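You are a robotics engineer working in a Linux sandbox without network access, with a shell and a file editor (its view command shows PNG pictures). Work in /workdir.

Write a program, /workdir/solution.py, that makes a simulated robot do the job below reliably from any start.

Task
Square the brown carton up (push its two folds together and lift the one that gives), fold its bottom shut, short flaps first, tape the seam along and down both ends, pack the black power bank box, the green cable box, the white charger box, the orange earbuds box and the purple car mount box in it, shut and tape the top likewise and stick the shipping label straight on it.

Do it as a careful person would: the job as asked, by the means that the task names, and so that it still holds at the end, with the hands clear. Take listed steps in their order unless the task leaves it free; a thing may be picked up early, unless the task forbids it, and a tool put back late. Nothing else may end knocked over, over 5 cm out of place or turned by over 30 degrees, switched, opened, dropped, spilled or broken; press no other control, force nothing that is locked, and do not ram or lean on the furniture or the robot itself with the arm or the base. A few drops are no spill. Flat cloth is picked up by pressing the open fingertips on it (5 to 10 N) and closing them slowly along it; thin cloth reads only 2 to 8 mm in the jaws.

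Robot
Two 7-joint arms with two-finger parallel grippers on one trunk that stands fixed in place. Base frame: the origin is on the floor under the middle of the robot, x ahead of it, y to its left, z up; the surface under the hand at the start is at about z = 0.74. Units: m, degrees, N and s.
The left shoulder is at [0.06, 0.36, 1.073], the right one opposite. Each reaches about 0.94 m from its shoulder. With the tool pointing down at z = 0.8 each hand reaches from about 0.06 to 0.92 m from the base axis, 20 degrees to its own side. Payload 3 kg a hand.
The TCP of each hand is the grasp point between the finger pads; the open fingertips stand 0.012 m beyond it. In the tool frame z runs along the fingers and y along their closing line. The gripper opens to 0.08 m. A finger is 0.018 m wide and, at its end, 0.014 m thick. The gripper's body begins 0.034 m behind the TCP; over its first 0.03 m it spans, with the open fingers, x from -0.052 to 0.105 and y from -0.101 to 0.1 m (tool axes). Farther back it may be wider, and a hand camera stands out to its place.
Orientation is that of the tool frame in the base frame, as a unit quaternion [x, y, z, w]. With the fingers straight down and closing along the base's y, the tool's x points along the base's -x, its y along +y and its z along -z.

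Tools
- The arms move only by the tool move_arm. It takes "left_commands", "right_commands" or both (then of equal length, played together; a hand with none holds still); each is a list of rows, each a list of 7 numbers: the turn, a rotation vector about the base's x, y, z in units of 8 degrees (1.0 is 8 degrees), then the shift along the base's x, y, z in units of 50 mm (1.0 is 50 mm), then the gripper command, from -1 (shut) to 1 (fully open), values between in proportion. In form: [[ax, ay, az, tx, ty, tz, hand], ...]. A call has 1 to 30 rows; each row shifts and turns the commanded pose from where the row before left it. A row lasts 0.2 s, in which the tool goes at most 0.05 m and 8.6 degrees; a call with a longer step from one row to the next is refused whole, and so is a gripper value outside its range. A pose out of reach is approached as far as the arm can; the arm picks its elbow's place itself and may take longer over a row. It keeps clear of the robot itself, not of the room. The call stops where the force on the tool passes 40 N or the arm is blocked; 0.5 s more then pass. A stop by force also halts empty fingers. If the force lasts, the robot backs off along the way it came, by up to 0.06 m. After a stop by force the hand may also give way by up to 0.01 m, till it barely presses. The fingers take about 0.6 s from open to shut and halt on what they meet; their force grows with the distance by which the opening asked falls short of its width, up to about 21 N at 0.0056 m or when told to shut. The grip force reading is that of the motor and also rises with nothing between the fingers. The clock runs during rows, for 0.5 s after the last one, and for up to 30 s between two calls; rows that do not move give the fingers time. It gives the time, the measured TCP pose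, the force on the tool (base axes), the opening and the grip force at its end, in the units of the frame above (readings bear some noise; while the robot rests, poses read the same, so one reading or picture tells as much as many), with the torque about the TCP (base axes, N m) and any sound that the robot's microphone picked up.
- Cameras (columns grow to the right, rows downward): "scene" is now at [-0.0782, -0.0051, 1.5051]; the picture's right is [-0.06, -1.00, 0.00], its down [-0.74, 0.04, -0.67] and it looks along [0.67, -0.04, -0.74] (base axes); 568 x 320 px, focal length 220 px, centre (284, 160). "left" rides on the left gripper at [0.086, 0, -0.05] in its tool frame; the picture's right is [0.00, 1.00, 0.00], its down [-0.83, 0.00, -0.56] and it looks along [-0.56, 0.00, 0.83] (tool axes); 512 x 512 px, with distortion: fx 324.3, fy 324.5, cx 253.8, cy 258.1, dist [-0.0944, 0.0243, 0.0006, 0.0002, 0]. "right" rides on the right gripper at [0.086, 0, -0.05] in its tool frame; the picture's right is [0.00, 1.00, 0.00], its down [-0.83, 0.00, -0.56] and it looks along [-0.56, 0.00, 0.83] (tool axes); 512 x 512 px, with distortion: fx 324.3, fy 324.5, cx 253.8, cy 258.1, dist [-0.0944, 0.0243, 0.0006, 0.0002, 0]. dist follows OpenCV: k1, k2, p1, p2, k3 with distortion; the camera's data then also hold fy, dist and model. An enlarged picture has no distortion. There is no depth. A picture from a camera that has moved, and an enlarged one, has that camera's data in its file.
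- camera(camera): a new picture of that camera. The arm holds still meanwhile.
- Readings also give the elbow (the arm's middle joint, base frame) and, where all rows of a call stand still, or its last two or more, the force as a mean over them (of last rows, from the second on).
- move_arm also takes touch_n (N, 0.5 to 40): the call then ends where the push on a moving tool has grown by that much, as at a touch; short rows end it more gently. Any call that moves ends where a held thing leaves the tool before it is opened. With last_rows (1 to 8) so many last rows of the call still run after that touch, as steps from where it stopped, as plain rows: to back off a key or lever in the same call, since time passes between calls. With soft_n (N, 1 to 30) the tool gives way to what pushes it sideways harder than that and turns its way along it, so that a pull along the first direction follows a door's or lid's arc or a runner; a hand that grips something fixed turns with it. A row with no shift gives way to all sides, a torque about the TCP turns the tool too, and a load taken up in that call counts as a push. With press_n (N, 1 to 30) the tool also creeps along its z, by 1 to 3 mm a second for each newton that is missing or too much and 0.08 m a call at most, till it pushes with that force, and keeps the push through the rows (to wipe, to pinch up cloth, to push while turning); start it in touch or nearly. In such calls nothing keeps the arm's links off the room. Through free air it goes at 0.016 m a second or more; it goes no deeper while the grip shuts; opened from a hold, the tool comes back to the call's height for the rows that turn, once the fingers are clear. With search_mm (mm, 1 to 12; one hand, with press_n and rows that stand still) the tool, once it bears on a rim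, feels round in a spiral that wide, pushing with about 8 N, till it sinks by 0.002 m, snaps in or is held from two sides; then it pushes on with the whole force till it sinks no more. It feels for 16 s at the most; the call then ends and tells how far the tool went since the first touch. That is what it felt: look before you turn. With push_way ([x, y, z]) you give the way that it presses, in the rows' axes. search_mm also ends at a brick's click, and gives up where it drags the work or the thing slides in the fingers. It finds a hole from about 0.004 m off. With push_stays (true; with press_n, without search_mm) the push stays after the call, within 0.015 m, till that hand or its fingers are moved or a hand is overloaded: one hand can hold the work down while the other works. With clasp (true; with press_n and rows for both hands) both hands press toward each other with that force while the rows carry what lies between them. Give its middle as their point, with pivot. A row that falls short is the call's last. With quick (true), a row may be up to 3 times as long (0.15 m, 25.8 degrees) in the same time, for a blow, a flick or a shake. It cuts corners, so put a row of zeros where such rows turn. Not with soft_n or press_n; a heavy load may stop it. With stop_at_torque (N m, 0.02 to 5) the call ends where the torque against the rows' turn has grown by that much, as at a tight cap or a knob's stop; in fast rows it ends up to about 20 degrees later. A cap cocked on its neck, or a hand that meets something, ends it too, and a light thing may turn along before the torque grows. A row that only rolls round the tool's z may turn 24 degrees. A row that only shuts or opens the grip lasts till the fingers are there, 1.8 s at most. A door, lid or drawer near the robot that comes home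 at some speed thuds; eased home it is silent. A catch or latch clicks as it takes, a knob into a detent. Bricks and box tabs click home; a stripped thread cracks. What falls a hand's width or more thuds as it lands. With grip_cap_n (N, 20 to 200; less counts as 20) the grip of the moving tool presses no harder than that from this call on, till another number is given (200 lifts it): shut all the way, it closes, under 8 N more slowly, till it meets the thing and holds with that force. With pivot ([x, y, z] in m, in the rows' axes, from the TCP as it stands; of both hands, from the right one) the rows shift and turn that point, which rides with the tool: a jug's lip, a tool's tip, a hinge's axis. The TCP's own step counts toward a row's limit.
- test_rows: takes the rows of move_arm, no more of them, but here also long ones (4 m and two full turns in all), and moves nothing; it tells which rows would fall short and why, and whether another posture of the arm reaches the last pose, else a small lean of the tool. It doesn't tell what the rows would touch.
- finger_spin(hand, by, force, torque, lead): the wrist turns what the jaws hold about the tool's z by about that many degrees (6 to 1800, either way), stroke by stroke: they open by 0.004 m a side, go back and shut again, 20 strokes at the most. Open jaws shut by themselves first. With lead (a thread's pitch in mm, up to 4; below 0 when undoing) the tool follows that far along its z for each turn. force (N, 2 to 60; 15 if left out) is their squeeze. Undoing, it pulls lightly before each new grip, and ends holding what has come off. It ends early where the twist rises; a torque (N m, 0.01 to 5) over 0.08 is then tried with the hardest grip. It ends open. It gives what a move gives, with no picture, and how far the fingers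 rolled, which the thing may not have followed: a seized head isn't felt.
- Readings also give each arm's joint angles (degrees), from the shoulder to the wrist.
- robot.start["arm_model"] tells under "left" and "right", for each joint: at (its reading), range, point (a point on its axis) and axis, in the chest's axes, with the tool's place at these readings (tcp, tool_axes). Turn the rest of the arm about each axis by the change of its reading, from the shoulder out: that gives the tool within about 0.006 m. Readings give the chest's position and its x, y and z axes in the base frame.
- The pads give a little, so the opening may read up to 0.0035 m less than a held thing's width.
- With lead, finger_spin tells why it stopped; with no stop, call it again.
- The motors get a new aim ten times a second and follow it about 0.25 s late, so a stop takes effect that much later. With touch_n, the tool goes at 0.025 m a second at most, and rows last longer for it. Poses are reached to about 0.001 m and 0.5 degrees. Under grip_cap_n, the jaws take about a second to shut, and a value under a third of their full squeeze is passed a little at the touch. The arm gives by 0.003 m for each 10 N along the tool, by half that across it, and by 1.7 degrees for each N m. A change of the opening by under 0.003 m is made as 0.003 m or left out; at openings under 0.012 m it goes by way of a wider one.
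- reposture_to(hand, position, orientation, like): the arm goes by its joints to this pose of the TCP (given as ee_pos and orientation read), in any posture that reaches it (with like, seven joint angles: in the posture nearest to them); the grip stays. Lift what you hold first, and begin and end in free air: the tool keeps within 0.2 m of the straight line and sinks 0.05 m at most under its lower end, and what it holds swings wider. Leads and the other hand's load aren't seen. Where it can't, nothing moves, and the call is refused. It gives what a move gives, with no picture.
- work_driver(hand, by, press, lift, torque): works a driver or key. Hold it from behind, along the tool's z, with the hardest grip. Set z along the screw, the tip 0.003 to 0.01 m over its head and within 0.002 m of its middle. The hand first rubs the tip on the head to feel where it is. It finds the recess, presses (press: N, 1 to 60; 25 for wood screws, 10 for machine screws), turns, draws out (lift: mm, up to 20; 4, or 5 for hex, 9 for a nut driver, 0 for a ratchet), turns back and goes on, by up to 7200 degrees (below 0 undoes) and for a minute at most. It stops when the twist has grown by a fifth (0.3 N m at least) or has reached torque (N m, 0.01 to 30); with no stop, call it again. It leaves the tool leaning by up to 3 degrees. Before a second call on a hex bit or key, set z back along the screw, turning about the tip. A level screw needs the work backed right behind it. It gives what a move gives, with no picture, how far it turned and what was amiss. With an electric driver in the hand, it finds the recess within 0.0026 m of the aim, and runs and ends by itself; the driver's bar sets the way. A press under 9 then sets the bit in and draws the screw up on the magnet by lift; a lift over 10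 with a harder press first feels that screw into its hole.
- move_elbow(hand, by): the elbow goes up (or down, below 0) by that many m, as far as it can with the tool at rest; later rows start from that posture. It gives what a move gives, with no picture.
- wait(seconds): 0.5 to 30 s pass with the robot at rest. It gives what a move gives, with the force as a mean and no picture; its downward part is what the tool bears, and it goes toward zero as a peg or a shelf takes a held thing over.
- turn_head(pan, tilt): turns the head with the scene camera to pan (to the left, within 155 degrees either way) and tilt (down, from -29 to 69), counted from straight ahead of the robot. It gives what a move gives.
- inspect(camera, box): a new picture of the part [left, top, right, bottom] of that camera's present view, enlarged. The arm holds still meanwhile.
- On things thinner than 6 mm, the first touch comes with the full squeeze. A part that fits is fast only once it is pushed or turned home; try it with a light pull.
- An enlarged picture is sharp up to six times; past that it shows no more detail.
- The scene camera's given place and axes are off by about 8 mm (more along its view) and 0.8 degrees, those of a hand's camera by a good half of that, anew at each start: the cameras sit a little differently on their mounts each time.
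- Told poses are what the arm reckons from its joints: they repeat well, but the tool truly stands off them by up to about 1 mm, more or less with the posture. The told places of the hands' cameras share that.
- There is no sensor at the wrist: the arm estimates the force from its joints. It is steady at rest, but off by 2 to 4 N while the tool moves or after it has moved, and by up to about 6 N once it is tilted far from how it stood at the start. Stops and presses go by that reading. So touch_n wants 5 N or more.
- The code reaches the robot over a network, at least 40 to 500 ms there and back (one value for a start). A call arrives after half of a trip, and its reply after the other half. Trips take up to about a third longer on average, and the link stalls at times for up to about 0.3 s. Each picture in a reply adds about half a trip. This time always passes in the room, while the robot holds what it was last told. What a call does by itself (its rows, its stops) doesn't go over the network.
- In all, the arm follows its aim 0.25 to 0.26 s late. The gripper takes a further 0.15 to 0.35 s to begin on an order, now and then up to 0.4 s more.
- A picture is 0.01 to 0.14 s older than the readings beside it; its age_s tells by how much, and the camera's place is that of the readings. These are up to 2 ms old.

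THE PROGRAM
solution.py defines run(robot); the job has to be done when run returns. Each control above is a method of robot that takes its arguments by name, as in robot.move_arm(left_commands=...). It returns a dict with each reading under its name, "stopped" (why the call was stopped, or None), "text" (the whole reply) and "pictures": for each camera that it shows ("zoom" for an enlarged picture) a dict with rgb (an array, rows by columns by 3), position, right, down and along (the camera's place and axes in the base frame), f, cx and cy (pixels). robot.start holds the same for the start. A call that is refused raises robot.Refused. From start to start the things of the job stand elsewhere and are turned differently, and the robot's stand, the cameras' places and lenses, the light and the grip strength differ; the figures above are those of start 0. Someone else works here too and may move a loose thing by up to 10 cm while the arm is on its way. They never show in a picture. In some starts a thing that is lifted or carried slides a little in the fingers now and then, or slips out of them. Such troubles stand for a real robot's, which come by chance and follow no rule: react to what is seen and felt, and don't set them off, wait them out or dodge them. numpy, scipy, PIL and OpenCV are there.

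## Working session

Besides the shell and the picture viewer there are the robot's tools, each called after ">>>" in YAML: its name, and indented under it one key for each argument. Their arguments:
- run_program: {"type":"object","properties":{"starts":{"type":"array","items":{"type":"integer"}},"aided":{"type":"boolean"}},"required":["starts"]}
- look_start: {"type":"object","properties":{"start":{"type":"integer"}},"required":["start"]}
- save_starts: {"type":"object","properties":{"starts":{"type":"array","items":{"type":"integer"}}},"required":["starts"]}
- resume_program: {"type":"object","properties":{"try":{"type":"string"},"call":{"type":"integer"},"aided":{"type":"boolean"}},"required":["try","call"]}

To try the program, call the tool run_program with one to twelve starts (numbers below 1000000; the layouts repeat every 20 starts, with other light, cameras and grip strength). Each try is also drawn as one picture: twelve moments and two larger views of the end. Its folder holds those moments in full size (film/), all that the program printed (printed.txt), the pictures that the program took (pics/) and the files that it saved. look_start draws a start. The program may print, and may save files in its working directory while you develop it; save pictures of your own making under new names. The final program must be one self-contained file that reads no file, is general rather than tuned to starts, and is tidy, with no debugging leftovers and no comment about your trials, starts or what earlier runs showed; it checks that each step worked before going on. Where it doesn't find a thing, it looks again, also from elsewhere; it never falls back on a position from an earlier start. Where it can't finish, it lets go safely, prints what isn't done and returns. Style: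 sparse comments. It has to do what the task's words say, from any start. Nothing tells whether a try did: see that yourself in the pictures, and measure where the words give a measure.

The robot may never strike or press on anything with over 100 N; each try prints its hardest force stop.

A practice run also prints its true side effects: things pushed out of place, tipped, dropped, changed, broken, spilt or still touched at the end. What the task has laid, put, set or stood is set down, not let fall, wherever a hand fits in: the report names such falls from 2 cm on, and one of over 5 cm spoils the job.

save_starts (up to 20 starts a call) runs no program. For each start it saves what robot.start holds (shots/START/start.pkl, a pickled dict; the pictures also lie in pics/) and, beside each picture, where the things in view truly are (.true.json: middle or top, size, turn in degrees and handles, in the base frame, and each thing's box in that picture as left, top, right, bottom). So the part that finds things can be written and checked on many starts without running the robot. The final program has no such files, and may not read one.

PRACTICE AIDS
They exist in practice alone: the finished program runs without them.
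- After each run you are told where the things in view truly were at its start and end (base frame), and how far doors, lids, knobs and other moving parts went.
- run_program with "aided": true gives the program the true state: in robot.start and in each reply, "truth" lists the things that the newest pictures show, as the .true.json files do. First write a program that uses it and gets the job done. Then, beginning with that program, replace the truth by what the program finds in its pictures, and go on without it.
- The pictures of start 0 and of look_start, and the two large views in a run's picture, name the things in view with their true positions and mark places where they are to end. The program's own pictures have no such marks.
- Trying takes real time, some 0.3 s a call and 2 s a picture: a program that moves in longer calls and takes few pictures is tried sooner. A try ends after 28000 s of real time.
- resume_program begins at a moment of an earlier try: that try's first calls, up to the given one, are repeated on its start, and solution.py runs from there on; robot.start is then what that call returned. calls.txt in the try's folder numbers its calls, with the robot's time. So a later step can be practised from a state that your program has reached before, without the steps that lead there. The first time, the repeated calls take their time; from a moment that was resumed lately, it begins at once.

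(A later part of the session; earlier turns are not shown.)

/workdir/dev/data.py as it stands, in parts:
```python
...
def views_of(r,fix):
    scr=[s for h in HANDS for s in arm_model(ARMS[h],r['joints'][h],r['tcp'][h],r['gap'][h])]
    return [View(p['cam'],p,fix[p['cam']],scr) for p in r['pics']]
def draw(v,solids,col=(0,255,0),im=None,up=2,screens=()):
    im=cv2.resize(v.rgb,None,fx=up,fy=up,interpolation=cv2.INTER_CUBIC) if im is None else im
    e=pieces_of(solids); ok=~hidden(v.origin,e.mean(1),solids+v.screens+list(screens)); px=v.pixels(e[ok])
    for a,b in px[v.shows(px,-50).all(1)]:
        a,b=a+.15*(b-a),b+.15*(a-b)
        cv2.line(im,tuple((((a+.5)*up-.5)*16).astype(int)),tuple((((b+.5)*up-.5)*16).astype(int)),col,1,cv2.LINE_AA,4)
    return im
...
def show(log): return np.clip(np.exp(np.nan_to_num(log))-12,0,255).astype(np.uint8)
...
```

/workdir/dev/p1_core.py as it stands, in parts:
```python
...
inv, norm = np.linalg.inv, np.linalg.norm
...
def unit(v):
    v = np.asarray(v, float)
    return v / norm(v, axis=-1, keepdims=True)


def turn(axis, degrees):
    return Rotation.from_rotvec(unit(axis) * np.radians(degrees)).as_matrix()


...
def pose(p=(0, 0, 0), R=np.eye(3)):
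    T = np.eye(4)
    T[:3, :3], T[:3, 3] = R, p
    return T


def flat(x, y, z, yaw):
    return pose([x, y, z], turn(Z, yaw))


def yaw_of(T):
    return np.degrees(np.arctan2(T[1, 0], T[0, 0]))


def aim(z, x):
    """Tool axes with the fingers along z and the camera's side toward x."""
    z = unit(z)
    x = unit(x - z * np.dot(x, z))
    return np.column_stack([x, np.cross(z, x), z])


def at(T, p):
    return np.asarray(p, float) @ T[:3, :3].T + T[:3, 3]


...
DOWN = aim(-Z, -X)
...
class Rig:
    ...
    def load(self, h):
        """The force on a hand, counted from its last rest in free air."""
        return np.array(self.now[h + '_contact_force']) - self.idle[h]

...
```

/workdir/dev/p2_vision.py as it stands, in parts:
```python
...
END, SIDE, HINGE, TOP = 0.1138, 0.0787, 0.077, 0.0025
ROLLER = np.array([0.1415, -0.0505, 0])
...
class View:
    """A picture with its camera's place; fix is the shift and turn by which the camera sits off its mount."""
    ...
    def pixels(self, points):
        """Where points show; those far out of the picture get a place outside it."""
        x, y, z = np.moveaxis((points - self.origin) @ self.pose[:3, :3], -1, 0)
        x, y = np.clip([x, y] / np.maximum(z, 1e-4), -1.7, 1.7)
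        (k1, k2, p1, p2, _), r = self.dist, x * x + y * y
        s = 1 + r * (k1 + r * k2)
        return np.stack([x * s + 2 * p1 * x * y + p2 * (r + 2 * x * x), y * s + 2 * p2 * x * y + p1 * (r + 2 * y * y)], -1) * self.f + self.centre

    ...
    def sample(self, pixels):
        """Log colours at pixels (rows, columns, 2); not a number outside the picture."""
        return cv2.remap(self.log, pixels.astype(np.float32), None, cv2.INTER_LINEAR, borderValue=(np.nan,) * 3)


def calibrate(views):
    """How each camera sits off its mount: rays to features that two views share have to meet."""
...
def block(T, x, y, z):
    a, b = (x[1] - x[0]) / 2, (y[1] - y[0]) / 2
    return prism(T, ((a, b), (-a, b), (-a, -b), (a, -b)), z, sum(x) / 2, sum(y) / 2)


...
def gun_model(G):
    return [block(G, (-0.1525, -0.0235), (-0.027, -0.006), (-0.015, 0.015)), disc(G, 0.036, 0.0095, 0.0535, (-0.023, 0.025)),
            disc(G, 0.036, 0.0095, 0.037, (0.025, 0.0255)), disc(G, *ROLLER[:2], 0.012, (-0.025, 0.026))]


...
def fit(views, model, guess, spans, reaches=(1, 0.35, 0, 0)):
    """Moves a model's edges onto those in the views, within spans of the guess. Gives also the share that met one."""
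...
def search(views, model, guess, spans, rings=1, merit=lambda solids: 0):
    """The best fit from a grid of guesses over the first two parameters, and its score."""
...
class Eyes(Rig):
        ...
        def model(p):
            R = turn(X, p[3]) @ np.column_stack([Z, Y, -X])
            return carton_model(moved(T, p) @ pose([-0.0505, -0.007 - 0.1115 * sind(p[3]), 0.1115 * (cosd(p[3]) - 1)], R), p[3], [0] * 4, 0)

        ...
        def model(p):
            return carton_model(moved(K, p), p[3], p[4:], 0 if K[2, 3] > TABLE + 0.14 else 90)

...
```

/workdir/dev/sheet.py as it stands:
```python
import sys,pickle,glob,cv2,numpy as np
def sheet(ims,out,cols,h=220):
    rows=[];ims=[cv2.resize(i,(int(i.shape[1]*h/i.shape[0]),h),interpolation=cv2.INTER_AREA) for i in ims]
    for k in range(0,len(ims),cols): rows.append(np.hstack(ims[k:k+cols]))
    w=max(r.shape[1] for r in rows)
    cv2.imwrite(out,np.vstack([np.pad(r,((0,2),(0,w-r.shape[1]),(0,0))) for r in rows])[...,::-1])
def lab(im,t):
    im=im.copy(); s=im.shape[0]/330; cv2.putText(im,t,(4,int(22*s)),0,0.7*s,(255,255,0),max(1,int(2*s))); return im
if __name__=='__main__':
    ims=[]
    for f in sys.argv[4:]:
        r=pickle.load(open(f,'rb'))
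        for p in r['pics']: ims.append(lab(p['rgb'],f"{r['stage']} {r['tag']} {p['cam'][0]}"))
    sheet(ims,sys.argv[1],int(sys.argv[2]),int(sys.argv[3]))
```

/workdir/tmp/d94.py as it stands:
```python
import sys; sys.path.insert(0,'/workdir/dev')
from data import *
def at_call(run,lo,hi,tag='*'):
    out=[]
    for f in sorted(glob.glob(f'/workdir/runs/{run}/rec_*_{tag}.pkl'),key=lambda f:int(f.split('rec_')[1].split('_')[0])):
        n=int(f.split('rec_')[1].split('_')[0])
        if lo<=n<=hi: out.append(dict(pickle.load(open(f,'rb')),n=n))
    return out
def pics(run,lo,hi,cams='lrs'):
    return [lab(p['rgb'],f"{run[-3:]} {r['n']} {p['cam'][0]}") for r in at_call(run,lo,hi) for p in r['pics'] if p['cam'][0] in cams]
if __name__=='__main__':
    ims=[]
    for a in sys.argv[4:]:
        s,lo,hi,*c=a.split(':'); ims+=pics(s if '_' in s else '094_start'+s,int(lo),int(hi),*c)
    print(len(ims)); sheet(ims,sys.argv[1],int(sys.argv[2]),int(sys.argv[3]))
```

```bash
cd /workdir; cat > tmp/seam.py <<'EOF'
import re,glob,sys
for f in sorted(sum([glob.glob(f'/workdir/runs/{p}_start*/log.txt') for p in sys.argv[1:]],[])):
    L=open(f).read().split('\n'); N=''
    for i,l in enumerate(L):
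        if l.startswith('===== tape_far_end'):
            j=i+1
            while j<len(L) and not L[j].startswith('=====') : j+=1
            seg=L[i+1:j]; k=[n for n,s in enumerate(seg) if s.startswith('   held')]
            if not k: print(f[14:26],'short'); continue
            pre=[s for s in L[max(0,i-4):i] if s.startswith('   held')]
            o=f[14:26].replace('_start','.')+' '+(pre[-1][7:].replace(', ',',') if pre else '')+' >'+seg[k[0]][7:].replace(', ',',').split('true')[0]
            rest=seg[k[0]+1:]
            for a,b in zip(rest,rest[1:]):
                if b.strip().startswith('mark'):
                    F=re.search(r'F\[(.*?)\]',a).group(1).split(','); e=re.search(r'e\[(.*?)\]',a).group(1).split(',')
                    m=re.search(r'tw([\d.]+) (.*)',b); o+=f" | {float(F[0]):.0f},{float(F[2]):.0f} t{m.group(1)} {m.group(2).count('rip')}{'S' if 'snap' in m.group(2) else ''}"
            print(o)
EOF
python3 tmp/seam.py 093 094 | cut -c1-250
```

```text
093.104  [-42.7,-16.5,3.5] -7.1 true [-43.0,-17.0,1.1] -6.8 > [-44.8,-16.5,3.0] -5.3  | 0,9 t0.0 0 | -0,8 t0.0 1 | -1,9 t0.6 2 | -1,1 t0.0 0
093.104  [-42.8,-16.5,3.9] -7.9 true [-43.7,-17.4,1.7] -7.2 > [-44.6,-16.5,2.5] -6.2  | 1,8 t0.0 0 | 2,8 t0.0 1 | 2,7 t1.6 2 | -1,0 t0.0 1
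093.120  [-32.4,-16.5,1.8] -13.7 true [-34.7,-16.6,1.8] -13.9 > [-36.0,-16.5,3.1] -10.8  | 0,6 t0.0 0 | 1,6 t1.0 1 | -1,8 t1.9 2 | -1,-1 t0.0 0
093.120  [-32.9,-16.5,0.4] -13.0 true [-33.9,-16.2,0.9] -13.6 > [-39.3,-16.5,1.6] -9.2  | 1,1 t0.0 0 | 3,7 t0.0 0 | 2,8 t0.0 2 | 1,-2 t0.0 0
093.121  [-37.1,-16.5,1.6] -17.3 true [-35.9,-17.6,0.7] -17.3 > [-37.7,-16.5,1.2] -13.7  | 0,7 t0.0 0 | -0,4 t1.3 1 | 2,7 t1.9 2 | -1,0 t0.0 0
093.121  [-37.4,-16.5,0.2] -17.8 true [-37.0,-18.3,-0.1] -16.8 > [-42.3,-16.5,-1.2] -14.1  | -0,2 t0.0 0 | 2,5 t0.0 0 | 1,5 t1.3 2 | -1,1 t0.0 0
093.125  [-41.8,-16.5,1.9] -12.7 true [-40.9,-16.9,2.3] -13.1 > [-43.7,-16.5,3.1] -11.6  | 1,6 t0.0 0 | -1,6 t0.6 1 | -0,8 t1.3 2 | -1,0 t0.0 0
093.125  [-41.7,-16.5,2.9] -15.0 true [-40.5,-16.4,1.9] -13.9 > [-41.7,-16.5,2.0] -14.2  | 0,8 t0.0 1 | -1,8 t1.3 1 | -0,9 t1.9 2 | -2,-1 t0.0 0
093.126  [-34.6,-16.5,1.7] -14.1 true [-34.4,-17.1,0.7] -13.7 > [-39.5,-16.5,2.5] -12.2  | 0,2 t0.0 0 | 2,7 t0.0 1 | 1,7 t0.6 2 | 0,-0 t0.0 0
093.126  [-33.6,-16.5,1.7] -14.8 true [-35.1,-16.9,0.9] -14.0 > [-39.5,-16.5,2.8] -10.8  | 0,4 t0.0 0 | 2,7 t0.0 0 | -0,7 t0.0 2 | 0,1 t0.0 0
093.128  [-39.9,-16.5,2.4] -18.3 true [-40.3,-16.9,1.9] -17.3 > [-45.3,-16.5,2.5] -17.1  | 0,3 t0.0 0 | 0,7 t0.0 1 | -1,11 t0.0 2 | -2,0 t0.0 0
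093.128  [-46.6,-16.5,2.5] -10.8 true [-42.6,-17.8,1.1] -10.3 > [-47.1,-16.5,3.0] -10.0  | -0,4 t0.0 0 | 0,8 t0.0 0 | -0,9 t0.0 2 | -1,1 t0.0 0
093.132  [-36.5,-16.5,0.4] -17.3 true [-36.2,-16.8,-0.5] -16.6 > [-37.2,-16.5,-0.8] -13.7  | 1,8 t0.0 0 | 2,6 t1.3 1 | 2,7 t2.9 2 | -0,-1 t0.0 0
093.132  [-41.1,-16.5,0.1] -16.6 true [-35.9,-17.7,-0.8] -15.7 > [-37.6,-16.5,-1.5] -12.6  | 1,7 t0.0 1 | 1,8 t0.6 1 | 2,8 t2.3 2 | 0,-0 t0.0 0
093.133  [-34.3,-16.5,1.3] -14.7 true [-35.0,-16.9,0.1] -14.7 > [-36.3,-16.5,0.7] -11.3  | 1,7 t0.0 0 | -0,7 t1.0 1 | 0,7 t1.9 2 | 0,0 t0.0 0
093.133  [-34.1,-16.5,1.4] -14.2 true [-34.8,-16.8,0.7] -13.2 > [-39.8,-16.5,1.0] -9.5  | 1,3 t0.0 0 | 2,7 t0.0 1 | 1,10 t1.0 2 | 0,1 t0.0 0
093.134  [-41.6,-16.5,3.3] -15.2 true [-41.4,-17.0,1.7] -14.8 > [-45.7,-16.5,2.9] -15.2  | -2,1 t0.0 0 | -0,5 t0.0 1 | -0,7 t0.0 2 | -0,-4 t0.0 0
093.134  [-43.6,-16.5,4.4] -16.1 true [-40.4,-16.9,2.6] -15.1 > [-45.7,-16.5,4.8] -15.9  | -3,4 t0.0 0 | -1,6 t0.0 1 | 1,8 t0.3 2 | -2,-2 t0.0 0
093.137  [-36.5,-16.5,0.4] -8.5 true [-35.7,-17.4,-0.2] -8.7 > [-39.7,-16.5,3.0] -8.2  | -0,5 t0.0 1 | 2,6 t0.0 1 | 0,8 t1.0 2 | -1,-2 t0.0 0
093.137  [-36.3,-16.5,0.6] -9.9 true [-36.3,-16.9,-1.0] -9.6 > [-37.4,-16.5,-0.8] -8.7  | 0,10 t0.0 0 | 2,8 t0.0 1 | 2,10 t1.6 2 | 1,-0 t0.0 0
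093.138  [-34.8,-16.5,1.2] -15.5 true [-35.6,-17.3,0.3] -14.5 > [-37.9,-16.5,1.7] -10.9  | 0,8 t0.0 0 | -1,6 t1.9 1 | 0,9 t1.9 2 | -3,1 t0.0 0
093.138  [-33.5,-16.5,-1.3] -14.7 true [-36.1,-16.8,-0.5] -15.2 > [-36.1,-16.5,-0.6] -11.7  | 1,8 t0.0 0 | 3,8 t1.9 1 | 1,6 t2.9 2 | 1,-1 t0.0 0
093.139  [-35.4,-16.5,-0.3] -11.1 true [-36.0,-17.0,0.9] -10.3 > [-38.3,-16.5,0.8] -8.2  | 2,6 t0.0 1 | -1,7 t0.0 1 | -0,8 t1.0 2 | -0,0 t0.0 0
093.139  [-35.1,-16.5,-0.6] -10.3 true [-35.3,-17.1,-0.1] -9.4 > [-40.3,-16.5,0.7] -7.1  | -0,1 t0.0 1 | 1,4 t0.0 0 | 2,5 t0.0 2 | -0,-2 t0.0 0
094.140  [-34.7,-16.5,1.6] -14.5 true [-34.9,-17.8,1.2] -13.7 > [-37.8,-16.5,2.5] -11.6  | 1,7 t0.0 1 | 1,9 t0.0 0 | 2,9 t0.6 2 | -0,0 t0.0 0
094.142  [-44.5,-16.5,4.6] -10.2 true [-46.1,-15.9,3.4] -9.4 > [-50.4,-16.5,5.1] -9.9  | 0,0 t0.0 0 | 0,4 t0.0 0 | 1,8 t0.0 2 | 0,1 t0.0 0
094.143  [-33.2,-16.5,-1.1] -12.0 true [-34.0,-16.6,-0.2] -12.0 > [-35.6,-16.5,0.5] -7.9  | 1,7 t0.0 0 | 2,6 t0.6 1 | 2,7 t1.6 2 | -1,-2 t0.0 0
094.144  [-50.1,-16.5,6.2] -12.3 true [-45.2,-16.1,4.3] -11.8 > [-46.3,-16.5,7.5] -11.2  | -0,6 t0.0 1 | -0,7 t1.3 1 | 0,6 t2.3 2 | -0,1 t0.0 0
094.145  [-36.2,-16.5,-0.2] -18.3 true [-36.8,-17.1,-0.9] -17.7 > [-38.8,-16.5,-0.1] -14.1  | 1,6 t0.0 0 | -1,7 t1.3 1 | -2,7 t2.6 2 | -1,-0 t0.0 0
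094.146  [-42.1,-16.5,1.1] -17.5 true [-35.8,-17.2,0.2] -16.8 > [-41.7,-16.5,2.2] -10.8  | -2,2 t0.0 0 | 0,6 t0.0 1 | 0,6 t1.0 2 | -1,-1 t0.0 0
094.147  [-33.4,-16.5,2.0] -5.3 true [-34.6,-17.1,-0.1] -4.7 > [-36.1,-16.5,2.0] -4.5  | 0,5 t0.0 1 | 0,6 t1.0 1 | 1,8 t1.9 2 | -0,-1 t0.0 0
094.148  [-40.9,-16.5,3.2] -15.1 true [-41.6,-16.7,0.9] -14.8 > [-47.2,-16.5,5.0] -11.2  | 0,2 t0.0 0 | 2,8 t0.0 0 | 3,9 t0.0 0 | 0,1 t0.0 0
094.148  [-37.9,-16.5,1.6] -8.0 true [-38.4,-17.3,0.6] -8.1 > [-44.1,-16.5,3.9] -5.3  | -1,3 t0.0 0 | 0,8 t0.0 1 | 2,8 t0.0 2 | -1,1 t0.0 0
094.149  [-45.2,-16.5,2.2] -7.8 true [-44.9,-16.5,0.1] -7.7 > [-51.4,-16.5,3.5] -7.6  | 1,1 t0.0 0 | 1,5 t0.0 1 | 1,4 t1.3 2 | 0,0 t0.0 0
094.150  [-34.8,-16.5,-0.1] -16.3 true [-35.6,-17.4,1.1] -16.6 > [-36.4,-16.5,-0.0] -14.6  | 0,5 t0.3 1 | -1,5 t1.9 1 | -2,6 t2.9 2 | 1,-2 t0.0 0
094.151  [-41.6,-16.5,4.4] -16.4 true [-42.0,-17.4,3.1] -15.8 > [-47.4,-16.5,8.2] -13.0  | -1,2 t0.0 0 | 0,6 t0.0 1 | 0,6 t0.0 2 | -2,-0 t0.0 0
```

```bash
cd /workdir; cat > tmp/held.py <<'EOF'
import re,glob,sys,numpy as np
rows=[]
for f in sorted(sum([glob.glob(f'/workdir/runs/{p}_start*/log.txt') for p in sys.argv[1:]],[])):
    st=None; seq=[]
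    for l in open(f):
        if l.startswith('====='): st=l.split()[1]
        m=re.match(r'   held \[(.*?)\] (\S+) true \[(.*?)\] (\S+)',l)
        if m:
            e=[float(x) for x in m.group(1).split(',')]+[float(m.group(2))]; t=[float(x) for x in m.group(3).split(',')]+[float(m.group(4))]
            lat=lambda h: h[2]+(141.5-h[0])*np.sin(np.radians(h[3]))
            seq.append((st,e[0]-t[0],lat(e)-lat(t),t[0],lat(t),e[3]-t[3],e[2]-t[2]))
            if st=='make_room' and len(seq)>2 and seq[-2][0]=='tape_far_end':
                a,b,c=seq[-3:]; print(f[14:26].replace('_start','.'),' | '.join(f'du{x[1]:5.1f} dlat{x[2]:5.1f} (u{x[3]:4.0f} lat{x[4]:4.0f})' for x in (a,b,c))); rows.append([x[1:3] for x in (a,b,c)])
r=np.array(rows); print(r.mean(0).round(1),r.std(0).round(1))
EOF
python3 tmp/held.py 093 094
```

```text
093.104 du  0.3 dlat  1.5 (u -43 lat -21) | du  0.5 dlat  4.6 (u -45 lat -19) | du -1.9 dlat  0.6 (u -45 lat -18)
093.104 du  0.9 dlat  0.1 (u -44 lat -22) | du  1.0 dlat  3.8 (u -46 lat -21) | du  1.9 dlat  3.9 (u -46 lat -23)
093.120 du  2.3 dlat  1.1 (u -35 lat -41) | du  0.7 dlat  1.4 (u -37 lat -32) | du  0.0 dlat  1.1 (u -36 lat -32)
093.120 du  1.0 dlat  1.5 (u -34 lat -40) | du -2.0 dlat  2.6 (u -37 lat -30) | du -2.4 dlat  0.1 (u -37 lat -30)
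093.121 du -1.2 dlat  0.5 (u -36 lat -52) | du -0.2 dlat  4.9 (u -38 lat -46) | du  2.0 dlat  1.9 (u -38 lat -46)
093.121 du -0.4 dlat -2.8 (u -37 lat -52) | du -3.3 dlat -2.0 (u -39 lat -44) | du -1.9 dlat -2.0 (u -38 lat -43)
093.125 du -0.9 dlat  0.6 (u -41 lat -39) | du -1.2 dlat  2.1 (u -42 lat -36) | du -4.2 dlat  0.9 (u -44 lat -37)
093.125 du -1.2 dlat -2.7 (u -40 lat -42) | du  0.7 dlat -0.4 (u -42 lat -43) | du -2.1 dlat  0.5 (u -42 lat -42)
093.126 du -0.2 dlat -0.2 (u -34 lat -41) | du -1.8 dlat -0.6 (u -38 lat -35) | du  0.0 dlat  2.0 (u -38 lat -36)
093.126 du  1.5 dlat -1.2 (u -35 lat -42) | du -2.9 dlat  3.4 (u -37 lat -35) | du  1.7 dlat -0.2 (u -38 lat -33)
093.128 du  0.4 dlat -2.4 (u -40 lat -52) | du -2.1 dlat  1.3 (u -43 lat -54) | du -3.2 dlat -1.1 (u -43 lat -54)
093.128 du -4.0 dlat -0.9 (u -43 lat -32) | du -2.7 dlat  1.4 (u -44 lat -31) | du -2.5 dlat -0.4 (u -45 lat -32)
093.132 du -0.3 dlat -1.3 (u -36 lat -51) | du  0.9 dlat  2.9 (u -38 lat -46) | du  1.8 dlat  2.6 (u -38 lat -45)
093.132 du -5.2 dlat -3.3 (u -36 lat -49) | du  1.2 dlat  0.5 (u -39 lat -41) | du  1.5 dlat -0.1 (u -39 lat -40)
093.133 du  0.7 dlat  1.4 (u -35 lat -45) | du  0.6 dlat  1.4 (u -37 lat -36) | du -0.5 dlat  0.5 (u -37 lat -35)
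093.133 du  0.7 dlat -2.1 (u -35 lat -40) | du -2.9 dlat  2.8 (u -37 lat -32) | du -0.7 dlat  0.8 (u -37 lat -30)
093.134 du -0.2 dlat  0.3 (u -41 lat -45) | du -2.2 dlat -0.5 (u -44 lat -46) | du -2.4 dlat -0.6 (u -44 lat -46)
093.134 du -3.2 dlat -2.1 (u -40 lat -45) | du -2.2 dlat  0.9 (u -44 lat -47) | du -1.7 dlat  3.6 (u -43 lat -48)
093.137 du -0.8 dlat  1.1 (u -36 lat -27) | du -1.2 dlat  3.7 (u -38 lat -27) | du  0.2 dlat  2.6 (u -39 lat -26)
093.137 du  0.0 dlat  0.7 (u -36 lat -31) | du  1.4 dlat  1.2 (u -39 lat -29) | du -0.3 dlat  1.0 (u -38 lat -27)
093.138 du  0.8 dlat -1.9 (u -36 lat -44) | du -0.3 dlat  9.2 (u -38 lat -41) | du  2.1 dlat  0.3 (u -38 lat -39)
093.138 du  2.6 dlat  1.4 (u -36 lat -47) | du  1.9 dlat  3.8 (u -38 lat -40) | du -1.5 dlat -1.2 (u -39 lat -37)
093.139 du  0.6 dlat -3.5 (u -36 lat -31) | du  0.6 dlat  6.7 (u -39 lat -32) | du  2.5 dlat  1.2 (u -38 lat -32)
093.139 du  0.2 dlat -3.2 (u -35 lat -29) | du -2.7 dlat  4.6 (u -38 lat -26) | du -3.9 dlat -1.6 (u -37 lat -27)
094.140 du  0.2 dlat -1.9 (u -35 lat -41) | du -1.7 dlat  5.7 (u -36 lat -39) | du  1.0 dlat  2.5 (u -36 lat -39)
094.142 du  1.6 dlat -1.1 (u -46 lat -27) | du -2.7 dlat  1.3 (u -48 lat -29) | du -1.0 dlat  2.6 (u -47 lat -29)
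094.143 du  0.8 dlat -0.7 (u -34 lat -37) | du  0.9 dlat  3.8 (u -36 lat -28) | du  1.8 dlat  3.2 (u -36 lat -28)
094.144 du -4.9 dlat -0.7 (u -45 lat -34) | du  0.8 dlat  6.8 (u -47 lat -36) | du -0.5 dlat  3.9 (u -47 lat -35)
094.145 du  0.6 dlat -0.9 (u -37 lat -55) | du -0.1 dlat  5.0 (u -39 lat -49) | du -1.4 dlat  1.0 (u -39 lat -49)
094.146 du -6.3 dlat -3.1 (u -36 lat -51) | du -3.1 dlat 10.2 (u -39 lat -42) | du -0.6 dlat  2.4 (u -38 lat -42)
094.147 du  1.2 dlat  0.4 (u -35 lat -15) | du -0.4 dlat  1.5 (u -36 lat -13) | du  1.0 dlat  1.5 (u -36 lat -13)
094.148 du  0.5 dlat  1.4 (u -38 lat -25) | du -3.1 dlat  9.3 (u -41 lat -23) | du  0.6 dlat  2.0 (u -41 lat -22)
094.149 du -0.3 dlat  1.7 (u -45 lat -25) | du -3.2 dlat -0.1 (u -48 lat -22) | du -1.0 dlat  1.1 (u -49 lat -22)
094.150 du  0.8 dlat -0.1 (u -36 lat -49) | du  0.4 dlat -3.3 (u -37 lat -42) | du -0.8 dlat -0.8 (u -37 lat -44)
094.151 du  0.4 dlat -0.4 (u -42 lat -47) | du -2.9 dlat 12.3 (u -44 lat -47) | du  2.7 dlat  2.3 (u -45 lat -46)
[[-0.3 -0.7]
 [-1.   3.2]
 [-0.4  1.1]] [[2.  1.6]
 [1.7 3.4]
 [1.8 1.5]]
```

```bash
cd /workdir/tmp; cat > h1.py <<'EOF'
from d94 import *
def trueG(r):
    t=r['truth']['red tape gun']; T=r['tcp']['right']; c,h=np.array(t['centre']),np.array(t['handles'][0]); v=T[:3,1]; u=unit(c-h-0.0164*v)
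    for _ in range(3):
        v=unit(v-u*(u@v)); u=unit(c-h-0.0164*v)
    v=unit(v-u*(u@v)); return pose(c,np.column_stack([u,v,np.cross(u,v)]))
def mdl(T): return lambda p: gun_model(T @ inv(pose([p[1], p[4] - 0.0165, p[2]], turn(Z, -p[3]) @ turn(Y, -p[0]) @ DOWN)))
def cur(r,vs,model=mdl):
    T,(u,_,w)=r['tcp']['right'],r['held']
    return max([fit(vs, model(T), [d, u + du, w, 0, 0], (8, 0.008, 0.005, 0.7, 0.002)) for d in (r['droop'], -15, 0, 12, 24) for du in (0, -0.01)],key=lambda f:f[1])
if __name__=='__main__':
    ims=[]
    for run in ('094_start148','094_start151','094_start146'):
        r=[r for r in at_call(run,100,200,'see_held_gun') if r['stage']=='tape_far_end'][0]; vs=views_of(r,r['fix']); p,s=cur(r,vs); print(p,s)
        for v in vs: ims.append(draw(v,gun_model(trueG(r)),(255,0,255),draw(v,mdl(r['tcp']['right'])(p),up=2),up=2))
    sheet(ims,'a.png',4,620)
EOF
python3 h1.py
```

```text
[-11.1672  -0.0472   0.005    0.4854   0.    ] 0.6978686384258475
[-12.9591  -0.0474   0.0082  -0.101   -0.    ] 0.7045810775950415
[-10.7896  -0.0417   0.0022   0.5959   0.0009] 0.7088117755292722
```

View /workdir/tmp/a.png

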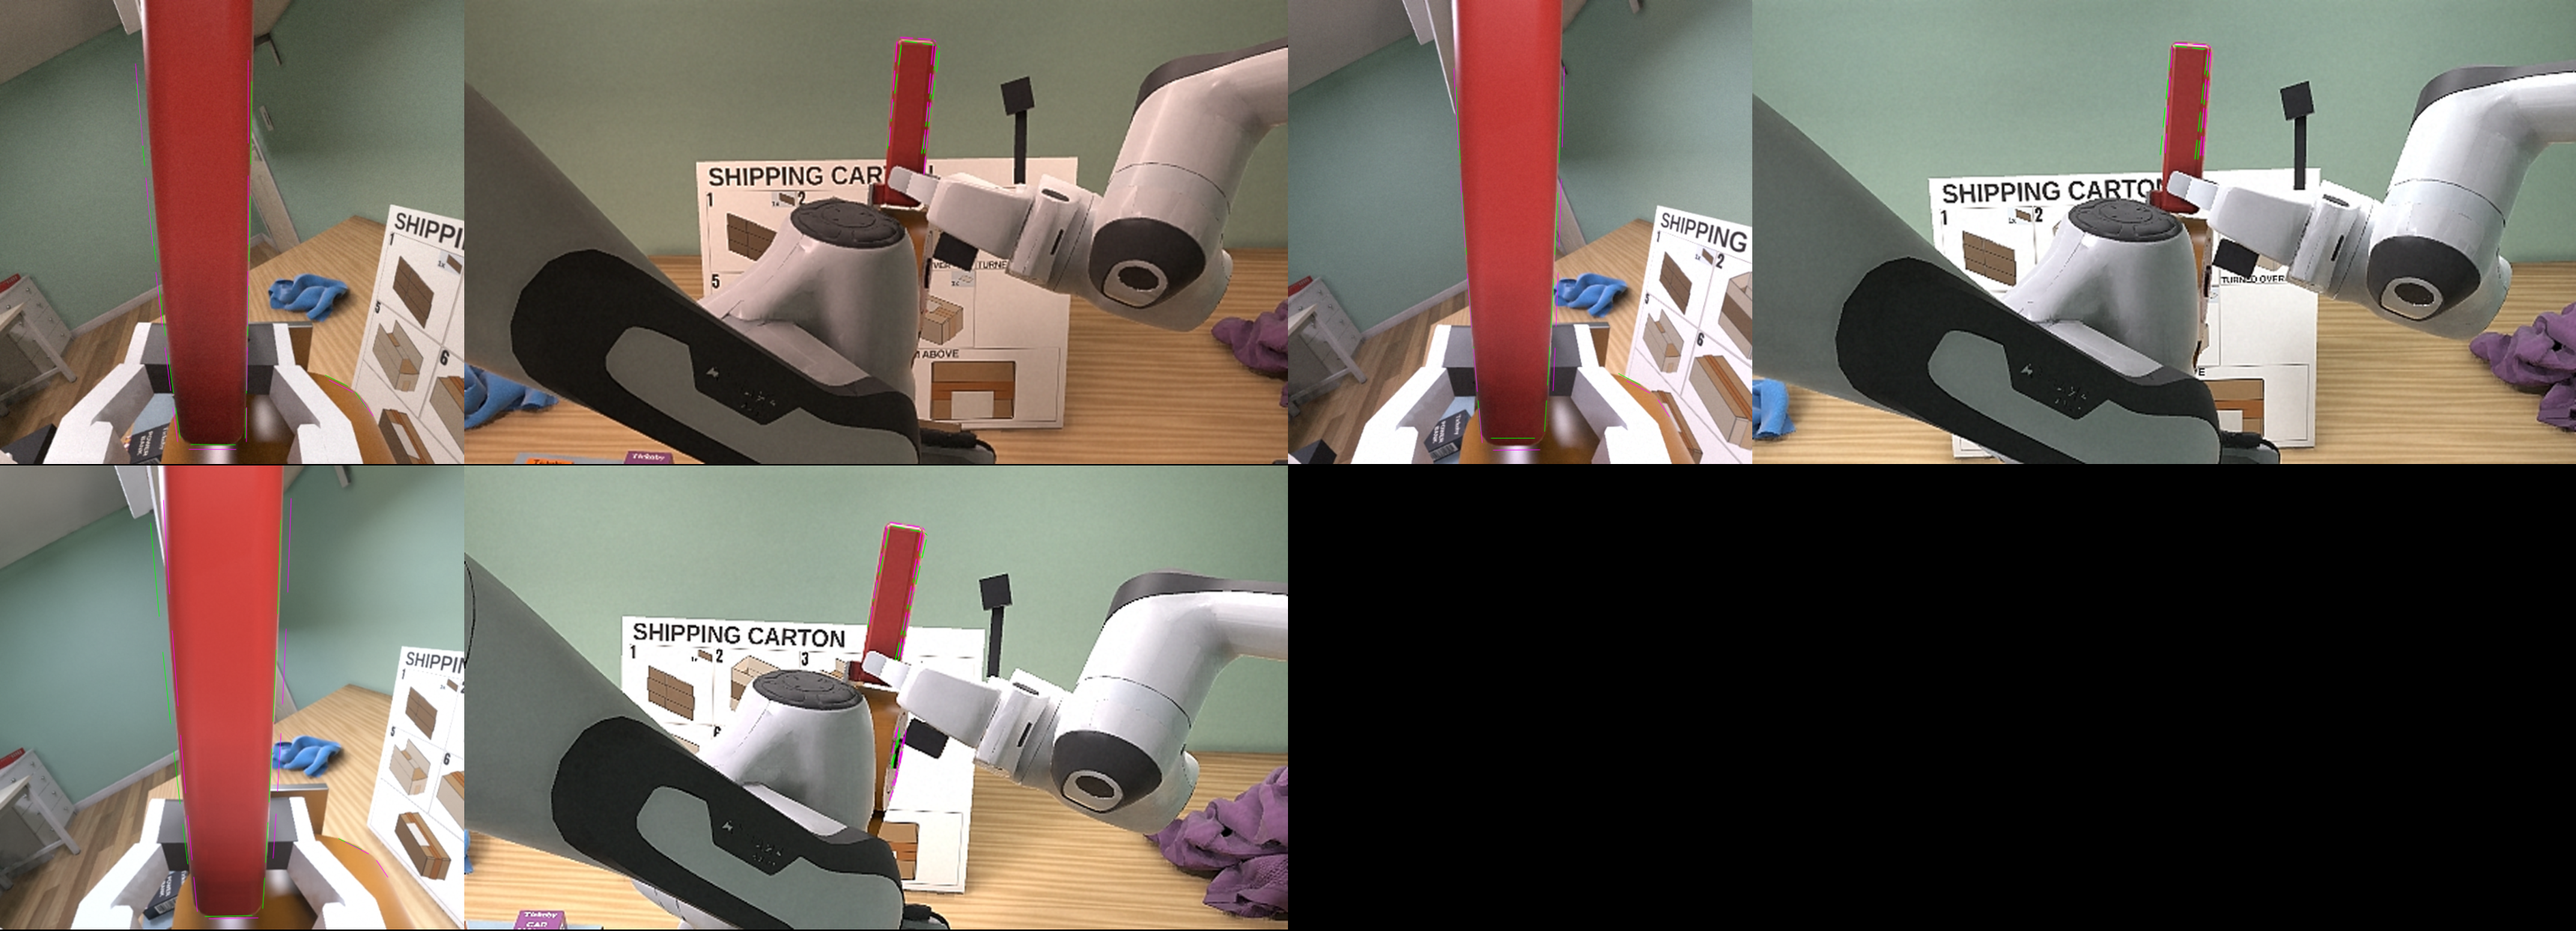

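```bash
cd /workdir/tmp; cat > h2.py <<'EOF'
from h1 import *
from multiprocessing import Pool
def Gof(T,p): return T @ inv(pose([p[1], p[4] - 0.0165, p[2]], turn(Z, -p[3]) @ turn(Y, -p[0]) @ DOWN))
def cross(w=0.011,hv=0.0105,hw=0.015,u0=-0.1525,u1=-0.0235):
    def m(T):
        def f(p):
            G=Gof(T,p)
            return [block(G,(u0,u1),(-0.0165-hv,-0.0165+hv),(w,w)), block(G@pose([0,-0.0165,0],turn(X,90)),(u0,u1),(-hw,hw),(0,0))]+gun_model(G)[1:]
        return f
    return m
def shrunk(d):
    def m(T):
        def f(p):
            G=Gof(T,p); return [block(G,(-0.1525,-0.0235),(-0.027+d,-0.006-d),(-0.015+d,0.015-d))]+gun_model(G)[1:]
        return f
    return m
V=dict(cur=mdl,cross=cross(),cross2=cross(0.009,0.0105,0.0155),shr=shrunk(0.001))
def one(f):
    r=pickle.load(open(f,'rb'))
    if 'red tape gun' not in r['truth'] or abs(r['gap']['right']-.022)>.006: return
    vs=views_of(r,r['fix']); Gt=trueG(r); out=[]
    for m in V.values():
        p,s=cur(r,vs,m); e=at(inv(Gt),at(Gof(r['tcp']['right'],p),ROLLER))-ROLLER; out.append([e[0]*1000,e[2]*1000,s])
    return r['stage']+('B' if r['guess'][2,3]>.88 else 'T'),out,f[14:]
if __name__=='__main__':
    fs=sorted(glob.glob('/workdir/runs/09[34]_start*/rec_*_see_held_gun.pkl')); print(len(fs))
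    with Pool(2) as P: R=[x for x in P.map(one,fs) if x]
    pickle.dump(R,open('h2.pkl','wb'))
    for st in sorted({x[0] for x in R}):
        a=np.array([x[1] for x in R if x[0]==st]); print(st,len(a))
        for k,n in enumerate(V): print('   ',n,'du',a[:,k,0].mean().round(1),a[:,k,0].std().round(1),abs(a[:,k,0]).max().round(1),' lat',a[:,k,1].mean().round(1),a[:,k,1].std().round(1),abs(a[:,k,1]).max().round(1),' s',a[:,k,2].min().round(2),a[:,k,2].mean().round(2))
EOF
time timeout 570 python3 h2.py
```

```text
180
make_roomB 23
    cur du -0.1 1.8 3.7  lat -1.5 1.1 3.8  s 0.75 0.79
    cross du 1.1 2.1 5.0  lat -1.5 1.0 3.9  s 0.59 0.64
    cross2 du 1.5 2.6 6.7  lat -1.7 1.1 4.8  s 0.56 0.62
    shr du 0.1 1.7 3.6  lat -1.7 1.0 3.8  s 0.72 0.79
make_roomT 12
    cur du 0.8 1.6 3.3  lat -0.6 1.7 4.2  s 0.73 0.79
    cross du 1.2 2.8 5.3  lat -1.0 1.5 3.8  s 0.57 0.62
    cross2 du 1.5 2.6 5.4  lat -0.8 1.7 4.1  s 0.55 0.6
    shr du 0.1 2.7 4.6  lat -1.0 1.7 4.2  s 0.68 0.78
take_gunB 84
    cur du -0.2 1.2 5.9  lat -0.5 1.6 4.3  s 0.66 0.78
    cross du -1.4 2.8 10.7  lat -0.2 1.6 4.2  s 0.45 0.59
    cross2 du -1.7 2.8 7.0  lat -0.4 1.9 4.7  s 0.47 0.58
    shr du -0.1 1.7 5.9  lat -1.3 1.4 5.1  s 0.65 0.77
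take_gunT 25
    cur du 0.6 1.6 4.8  lat -0.1 1.8 3.7  s 0.68 0.78
    cross du -1.0 2.5 4.4  lat 0.1 1.4 3.7  s 0.45 0.6
    cross2 du -2.0 2.4 4.8  lat -0.2 1.4 2.7  s 0.46 0.59
    shr du 0.3 2.0 5.5  lat -0.8 1.2 2.5  s 0.65 0.77
tape_far_endB 24
    cur du 0.7 1.5 3.2  lat -4.6 4.4 14.2  s 0.68 0.72
    cross du 0.5 2.3 4.7  lat -0.9 3.5 8.1  s 0.51 0.56
    cross2 du 0.5 3.0 7.3  lat 2.4 4.3 10.1  s 0.47 0.55
    shr du 0.3 2.6 5.8  lat 0.3 3.8 8.8  s 0.68 0.8
tape_far_endT 12
    cur du 0.6 1.9 2.7  lat -2.1 1.9 5.0  s 0.71 0.74
    cross du 0.3 2.4 4.3  lat -2.1 2.0 4.8  s 0.52 0.56
    cross2 du 0.1 2.1 3.4  lat -1.1 1.5 3.8  s 0.5 0.54
    shr du -0.5 2.3 3.5  lat -0.5 3.1 6.8  s 0.64 0.76
real	0m49.083s
user	1m34.994s
sys	0m0.363s
```

```bash
cd /workdir/tmp; cat > h3.py <<'EOF'
from h2 import *
def err_of(r,p):
    e=at(inv(trueG(r)),at(Gof(r['tcp']['right'],p),ROLLER))-ROLLER; return [e[0]*1000,e[2]*1000]
def ff(r,vs,p0,spans,m=mdl,ds=(0,4),dus=(0,-.004)):
    return max([fit(vs,m(r['tcp']['right']),np.add(p0,[d,du,0,0,0]),spans) for d in ds for du in dus],key=lambda f:f[1])[0]
def pair(a):
    r1,r2=[pickle.load(open(f,'rb')) for f in a]
    if 'red tape gun' not in r2['truth']: return
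    v1,v2=views_of(r1,r1['fix']),views_of(r2,r2['fix']); p1,_=cur(r1,v1); o={}
    o['cur']=cur(r2,v2)[0]; o['prior']=p1+[1,-.002,0,0,0]
    S=(6,.006,.0003,.7,.002)
    o['wfix']=ff(r2,v2,p1,S); o['wfix_r']=ff(r2,v2[:1],p1,S)
    o['diff_r']=o['wfix_r']-ff(r1,v1[:1],p1,S,ds=(0,),dus=(0,))+p1
    o['wfix_shr']=ff(r2,v2,p1,S,shrunk(.001)); o['wfix_cross']=ff(r2,v2,p1,S,cross())
    o['wfix_cross_r']=ff(r2,v2[:1],p1,S,cross())
    o['diff_cross_r']=o['wfix_cross_r']-ff(r1,v1[:1],p1,S,cross(),ds=(0,),dus=(0,))+p1
    return r2['guess'][2,3]>.88,{k:err_of(r2,p) for k,p in o.items()}
if __name__=='__main__':
    ps=[]
    for run in sorted(glob.glob('/workdir/runs/09[34]_start*')):
        fs=sorted(glob.glob(run+'/rec_*_see_held_gun.pkl'),key=lambda f:int(f.split('rec_')[1].split('_')[0]))
        ps+=[(a,b) for a,b in zip(fs,fs[1:]) if pickle.load(open(b,'rb'))['stage']=='tape_far_end']
    with Pool(2) as P: R=[x for x in P.map(pair,ps) if x]
    for B in (True,False):
        print('bottom' if B else 'top')
        for k in R[0][1]:
            a=np.array([x[1][k] for x in R if x[0]==B]); print('   %-13s'%k,'du',a[:,0].mean().round(1),a[:,0].std().round(1),abs(a[:,0]).max().round(1),' lat',a[:,1].mean().round(1),a[:,1].std().round(1),abs(a[:,1]).max().round(1))
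EOF
time timeout 570 python3 h3.py; cat ../runs/095_start163/pics/805_zoom.json; cat ../runs/095_start163/pics/803_left.json
```

```text
bottom
   cur           du 0.7 1.5 3.2  lat -4.6 4.4 14.2
   prior         du -0.3 1.8 5.1  lat 0.9 3.9 8.6
   wfix          du 0.1 1.2 2.8  lat -2.0 2.4 7.5
   wfix_r        du -0.4 3.0 7.3  lat 4.2 3.7 11.6
   diff_r        du 0.6 3.7 12.9  lat 2.1 3.8 9.8
   wfix_shr      du 0.8 1.4 3.1  lat -5.8 3.8 11.6
   wfix_cross    du -0.3 1.4 4.1  lat -5.2 2.9 10.3
   wfix_cross_r  du 0.6 3.2 7.7  lat -5.4 4.0 12.0
   diff_cross_r  du -0.3 3.7 7.5  lat 2.3 1.4 5.2
top
   cur           du 0.6 1.9 2.7  lat -2.1 1.9 5.0
   prior         du -0.1 2.1 3.8  lat 2.7 4.5 8.2
   wfix          du 0.7 2.1 3.9  lat -2.3 2.8 8.5
   wfix_r        du -0.6 3.1 5.5  lat 4.9 3.7 10.0
   diff_r        du 1.0 4.1 9.9  lat 4.5 3.0 8.6
   wfix_shr      du 1.1 2.0 3.3  lat -4.0 3.4 8.8
   wfix_cross    du -0.5 1.4 2.4  lat -4.2 2.5 9.7
   wfix_cross_r  du 0.9 3.8 8.2  lat -5.3 5.1 11.8
   diff_cross_r  du 0.6 3.9 8.8  lat 4.7 4.4 16.5
{"position": [-0.0818, -0.0141, 1.5016], "right": [-0.1688, -0.9857, 0.0], "down": [-0.759, 0.13, -0.638], "along": [0.6288, -0.1077, -0.7701], "f": 849.6, "cx": 411.2, "cy": 213.3, "age_s": 0.032}{"position": [0.3324, 0.3798, 1.1802], "right": [-0.002, 1.0, -0.001], "down": [0.8306, 0.0022, 0.557], "along": [0.557, 0.0002, -0.8306], "f": 324.3, "cx": 253.8, "cy": 258.1, "fy": 324.5, "dist": [-0.0944, 0.0243, 0.0006, 0.0002, 0], "model": "radial", "age_s": 0.042}
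real	0m9.945s
user	0m17.582s
sys	0m0.189s
```

```bash
cd /workdir/tmp; python3 - <<'EOF'
s=open('h3.py').read()
a,b=s.index("    S=(6,"),s.index("    return r2['guess']")
s=s[:a]+'''    for w in (.0003,.001,.002):
        for name,ds,dus in (('a',(0,4),(0,-.004)),('b',(0,),(0,-.01)),('c',(0,-15-p1[0],-p1[0],12-p1[0],24-p1[0]),(0,-.01))):
            o[f'{w}{name}']=p=ff(r2,v2,p1*[1,1,1,0,0],(8,.008,w,.7,.002),ds=ds,dus=dus)
        o[f'{w}blend']=.7*p+.3*p1
'''+s[b:]
open('h4.py','w').write(s)
EOF
time timeout 570 python3 h4.py
```

```text
bottom
   cur           du 0.7 1.5 3.2  lat -4.6 4.4 14.2
   prior         du -0.3 1.8 5.1  lat 0.9 3.9 8.6
   0.0003a       du 0.4 1.5 3.1  lat -1.8 2.8 7.6
   0.0003b       du 0.7 1.7 4.1  lat -1.6 2.9 6.7
   0.0003c       du 0.5 1.7 4.1  lat -1.8 2.8 7.5
   0.0003blend   du -0.3 1.5 3.0  lat -0.1 2.3 4.8
   0.001a        du 0.1 1.4 2.6  lat -2.0 2.5 6.4
   0.001b        du 0.7 1.6 3.7  lat -2.0 2.5 5.7
   0.001c        du 0.8 1.5 3.5  lat -2.1 2.8 6.4
   0.001blend    du -0.1 1.2 2.8  lat -0.2 2.4 5.1
   0.002a        du 0.6 1.6 3.7  lat -2.8 3.2 9.4
   0.002b        du 0.9 1.6 4.1  lat -2.1 2.7 9.2
   0.002c        du 0.4 1.7 3.4  lat -3.3 3.4 12.4
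   0.002blend    du -0.4 1.4 3.4  lat -1.1 2.7 8.1
top
   cur           du 0.6 1.9 2.7  lat -2.1 1.9 5.0
   prior         du -0.1 2.1 3.8  lat 2.7 4.5 8.2
   0.0003a       du 0.4 2.2 3.0  lat -2.0 2.1 5.8
   0.0003b       du 0.2 2.1 3.0  lat -1.5 2.8 8.7
   0.0003c       du 0.8 1.9 3.0  lat -2.3 3.2 8.9
   0.0003blend   du -0.0 1.8 3.5  lat 0.2 2.7 5.1
   0.001a        du 0.0 2.1 2.9  lat -1.8 1.3 3.7
   0.001b        du 0.1 2.2 3.0  lat -1.4 1.4 3.7
   0.001c        du 0.1 2.2 3.0  lat -1.6 1.5 3.7
   0.001blend    du -0.6 1.8 3.5  lat 0.7 2.0 3.7
   0.002a        du -0.0 2.1 2.8  lat -1.8 1.5 3.7
   0.002b        du 0.0 2.1 3.1  lat -1.5 1.6 3.8
   0.002c        du 0.0 2.1 3.1  lat -1.7 1.6 4.2
   0.002blend    du -0.6 1.8 3.1  lat 0.6 1.7 3.9
real	0m15.868s
user	0m28.436s
sys	0m0.167s
```

```bash
cd /workdir/tmp; cat > rp.py <<'EOF'
"""views from a run's pics folder (no dev records)"""
import sys,json; sys.path.insert(0,'/workdir/dev')
from data import *
from PIL import Image
def listing(run): return sorted(((int(os.path.basename(f).split('_')[0]),os.path.basename(f)[:-4].split('_')[1],f) for f in glob.glob(f'/workdir/runs/{run}/pics/*.png')))
def view(item,fix=None):
    n,k,f=item; cam='scene' if k=='zoom' else k; j=json.load(open(f[:-4]+'.json')); j['rgb']=np.array(Image.open(f).convert('RGB'))
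    v=View(cam,j,np.zeros(6) if fix is None else fix[cam]); v.n=n; return v
def fix_run(run):
    f=f'/workdir/tmp/fix_{run}.pkl'
    if not os.path.exists(f): pickle.dump(calibrate([view(i) for i in listing(run) if i[0]>0][:15]),open(f,'wb'))
    return pickle.load(open(f,'rb'))
def tape_looks(run):
    """(three parked views [+ wide], far-end view) for each tape check"""
    L=listing(run); fix=fix_run(run)
    for i in range(20,len(L)):
        if L[i][1]=='left' and (i+1==len(L) or L[i+1][0]-L[i][0]>1):
            j=i-4 if L[i-2][1]=='zoom' else i-3
            if [x[1] for x in L[j:j+3]]==['left','right','zoom']:
                far=view(L[i],fix)
                if far.pose[0,2]<-.2: yield [view(x,fix) for x in L[j:i]],far
def carton_of(views,far):
    best=None
    # the far-end look is at a known place over the carton
    cam=pose([0.086,0,-0.05],np.array([[0,1,0],[-.83,0,-.56],[-.56,0,.83]]).T)
    K=far.told@inv(cam)@inv(pose([0.095,0.12,0.08],aim(-Z,X+0.7*Y)))
    return flat(*K[:3,3],yaw_of(K))
def face(v,K,kind):
    s=0.001
    if kind=='top':
        x,y=np.meshgrid(np.arange(.125,-.125,-s*1.5),np.arange(.06,-.06,-s),indexing='ij'); P=np.dstack([x,y,0*x+.003])
    else:
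        z,y=np.meshgrid(np.arange(.005,-.075,-s),np.arange(.06,-.06,-s),indexing='ij'); P=np.dstack([0*z+(END if kind=='far' else -END),y,z])
    return show(v.sample(v.pixels(at(K,P))))
if __name__=='__main__':
    ims=[]
    for run in sys.argv[2:]:
        for vs,far in tape_looks(run):
            K=carton_of(vs,far); im=np.vstack([face(far,K,'far')[::-1],face(vs[2],K,'top'),face(vs[2],K,'near')])
            ims.append(lab(np.clip(im*(200/np.percentile(im,97)),0,255).astype(np.uint8),run[-3:]+('B' if K[2,3]>.88 else 'T')))
    print(len(ims)); sheet(ims,sys.argv[1],12,420)
EOF
time python3 rp.py a.png $(cd ../runs; ls -d 095_*)
```

```text
23
real	0m40.800s
user	0m52.680s
sys	0m4.060s
```

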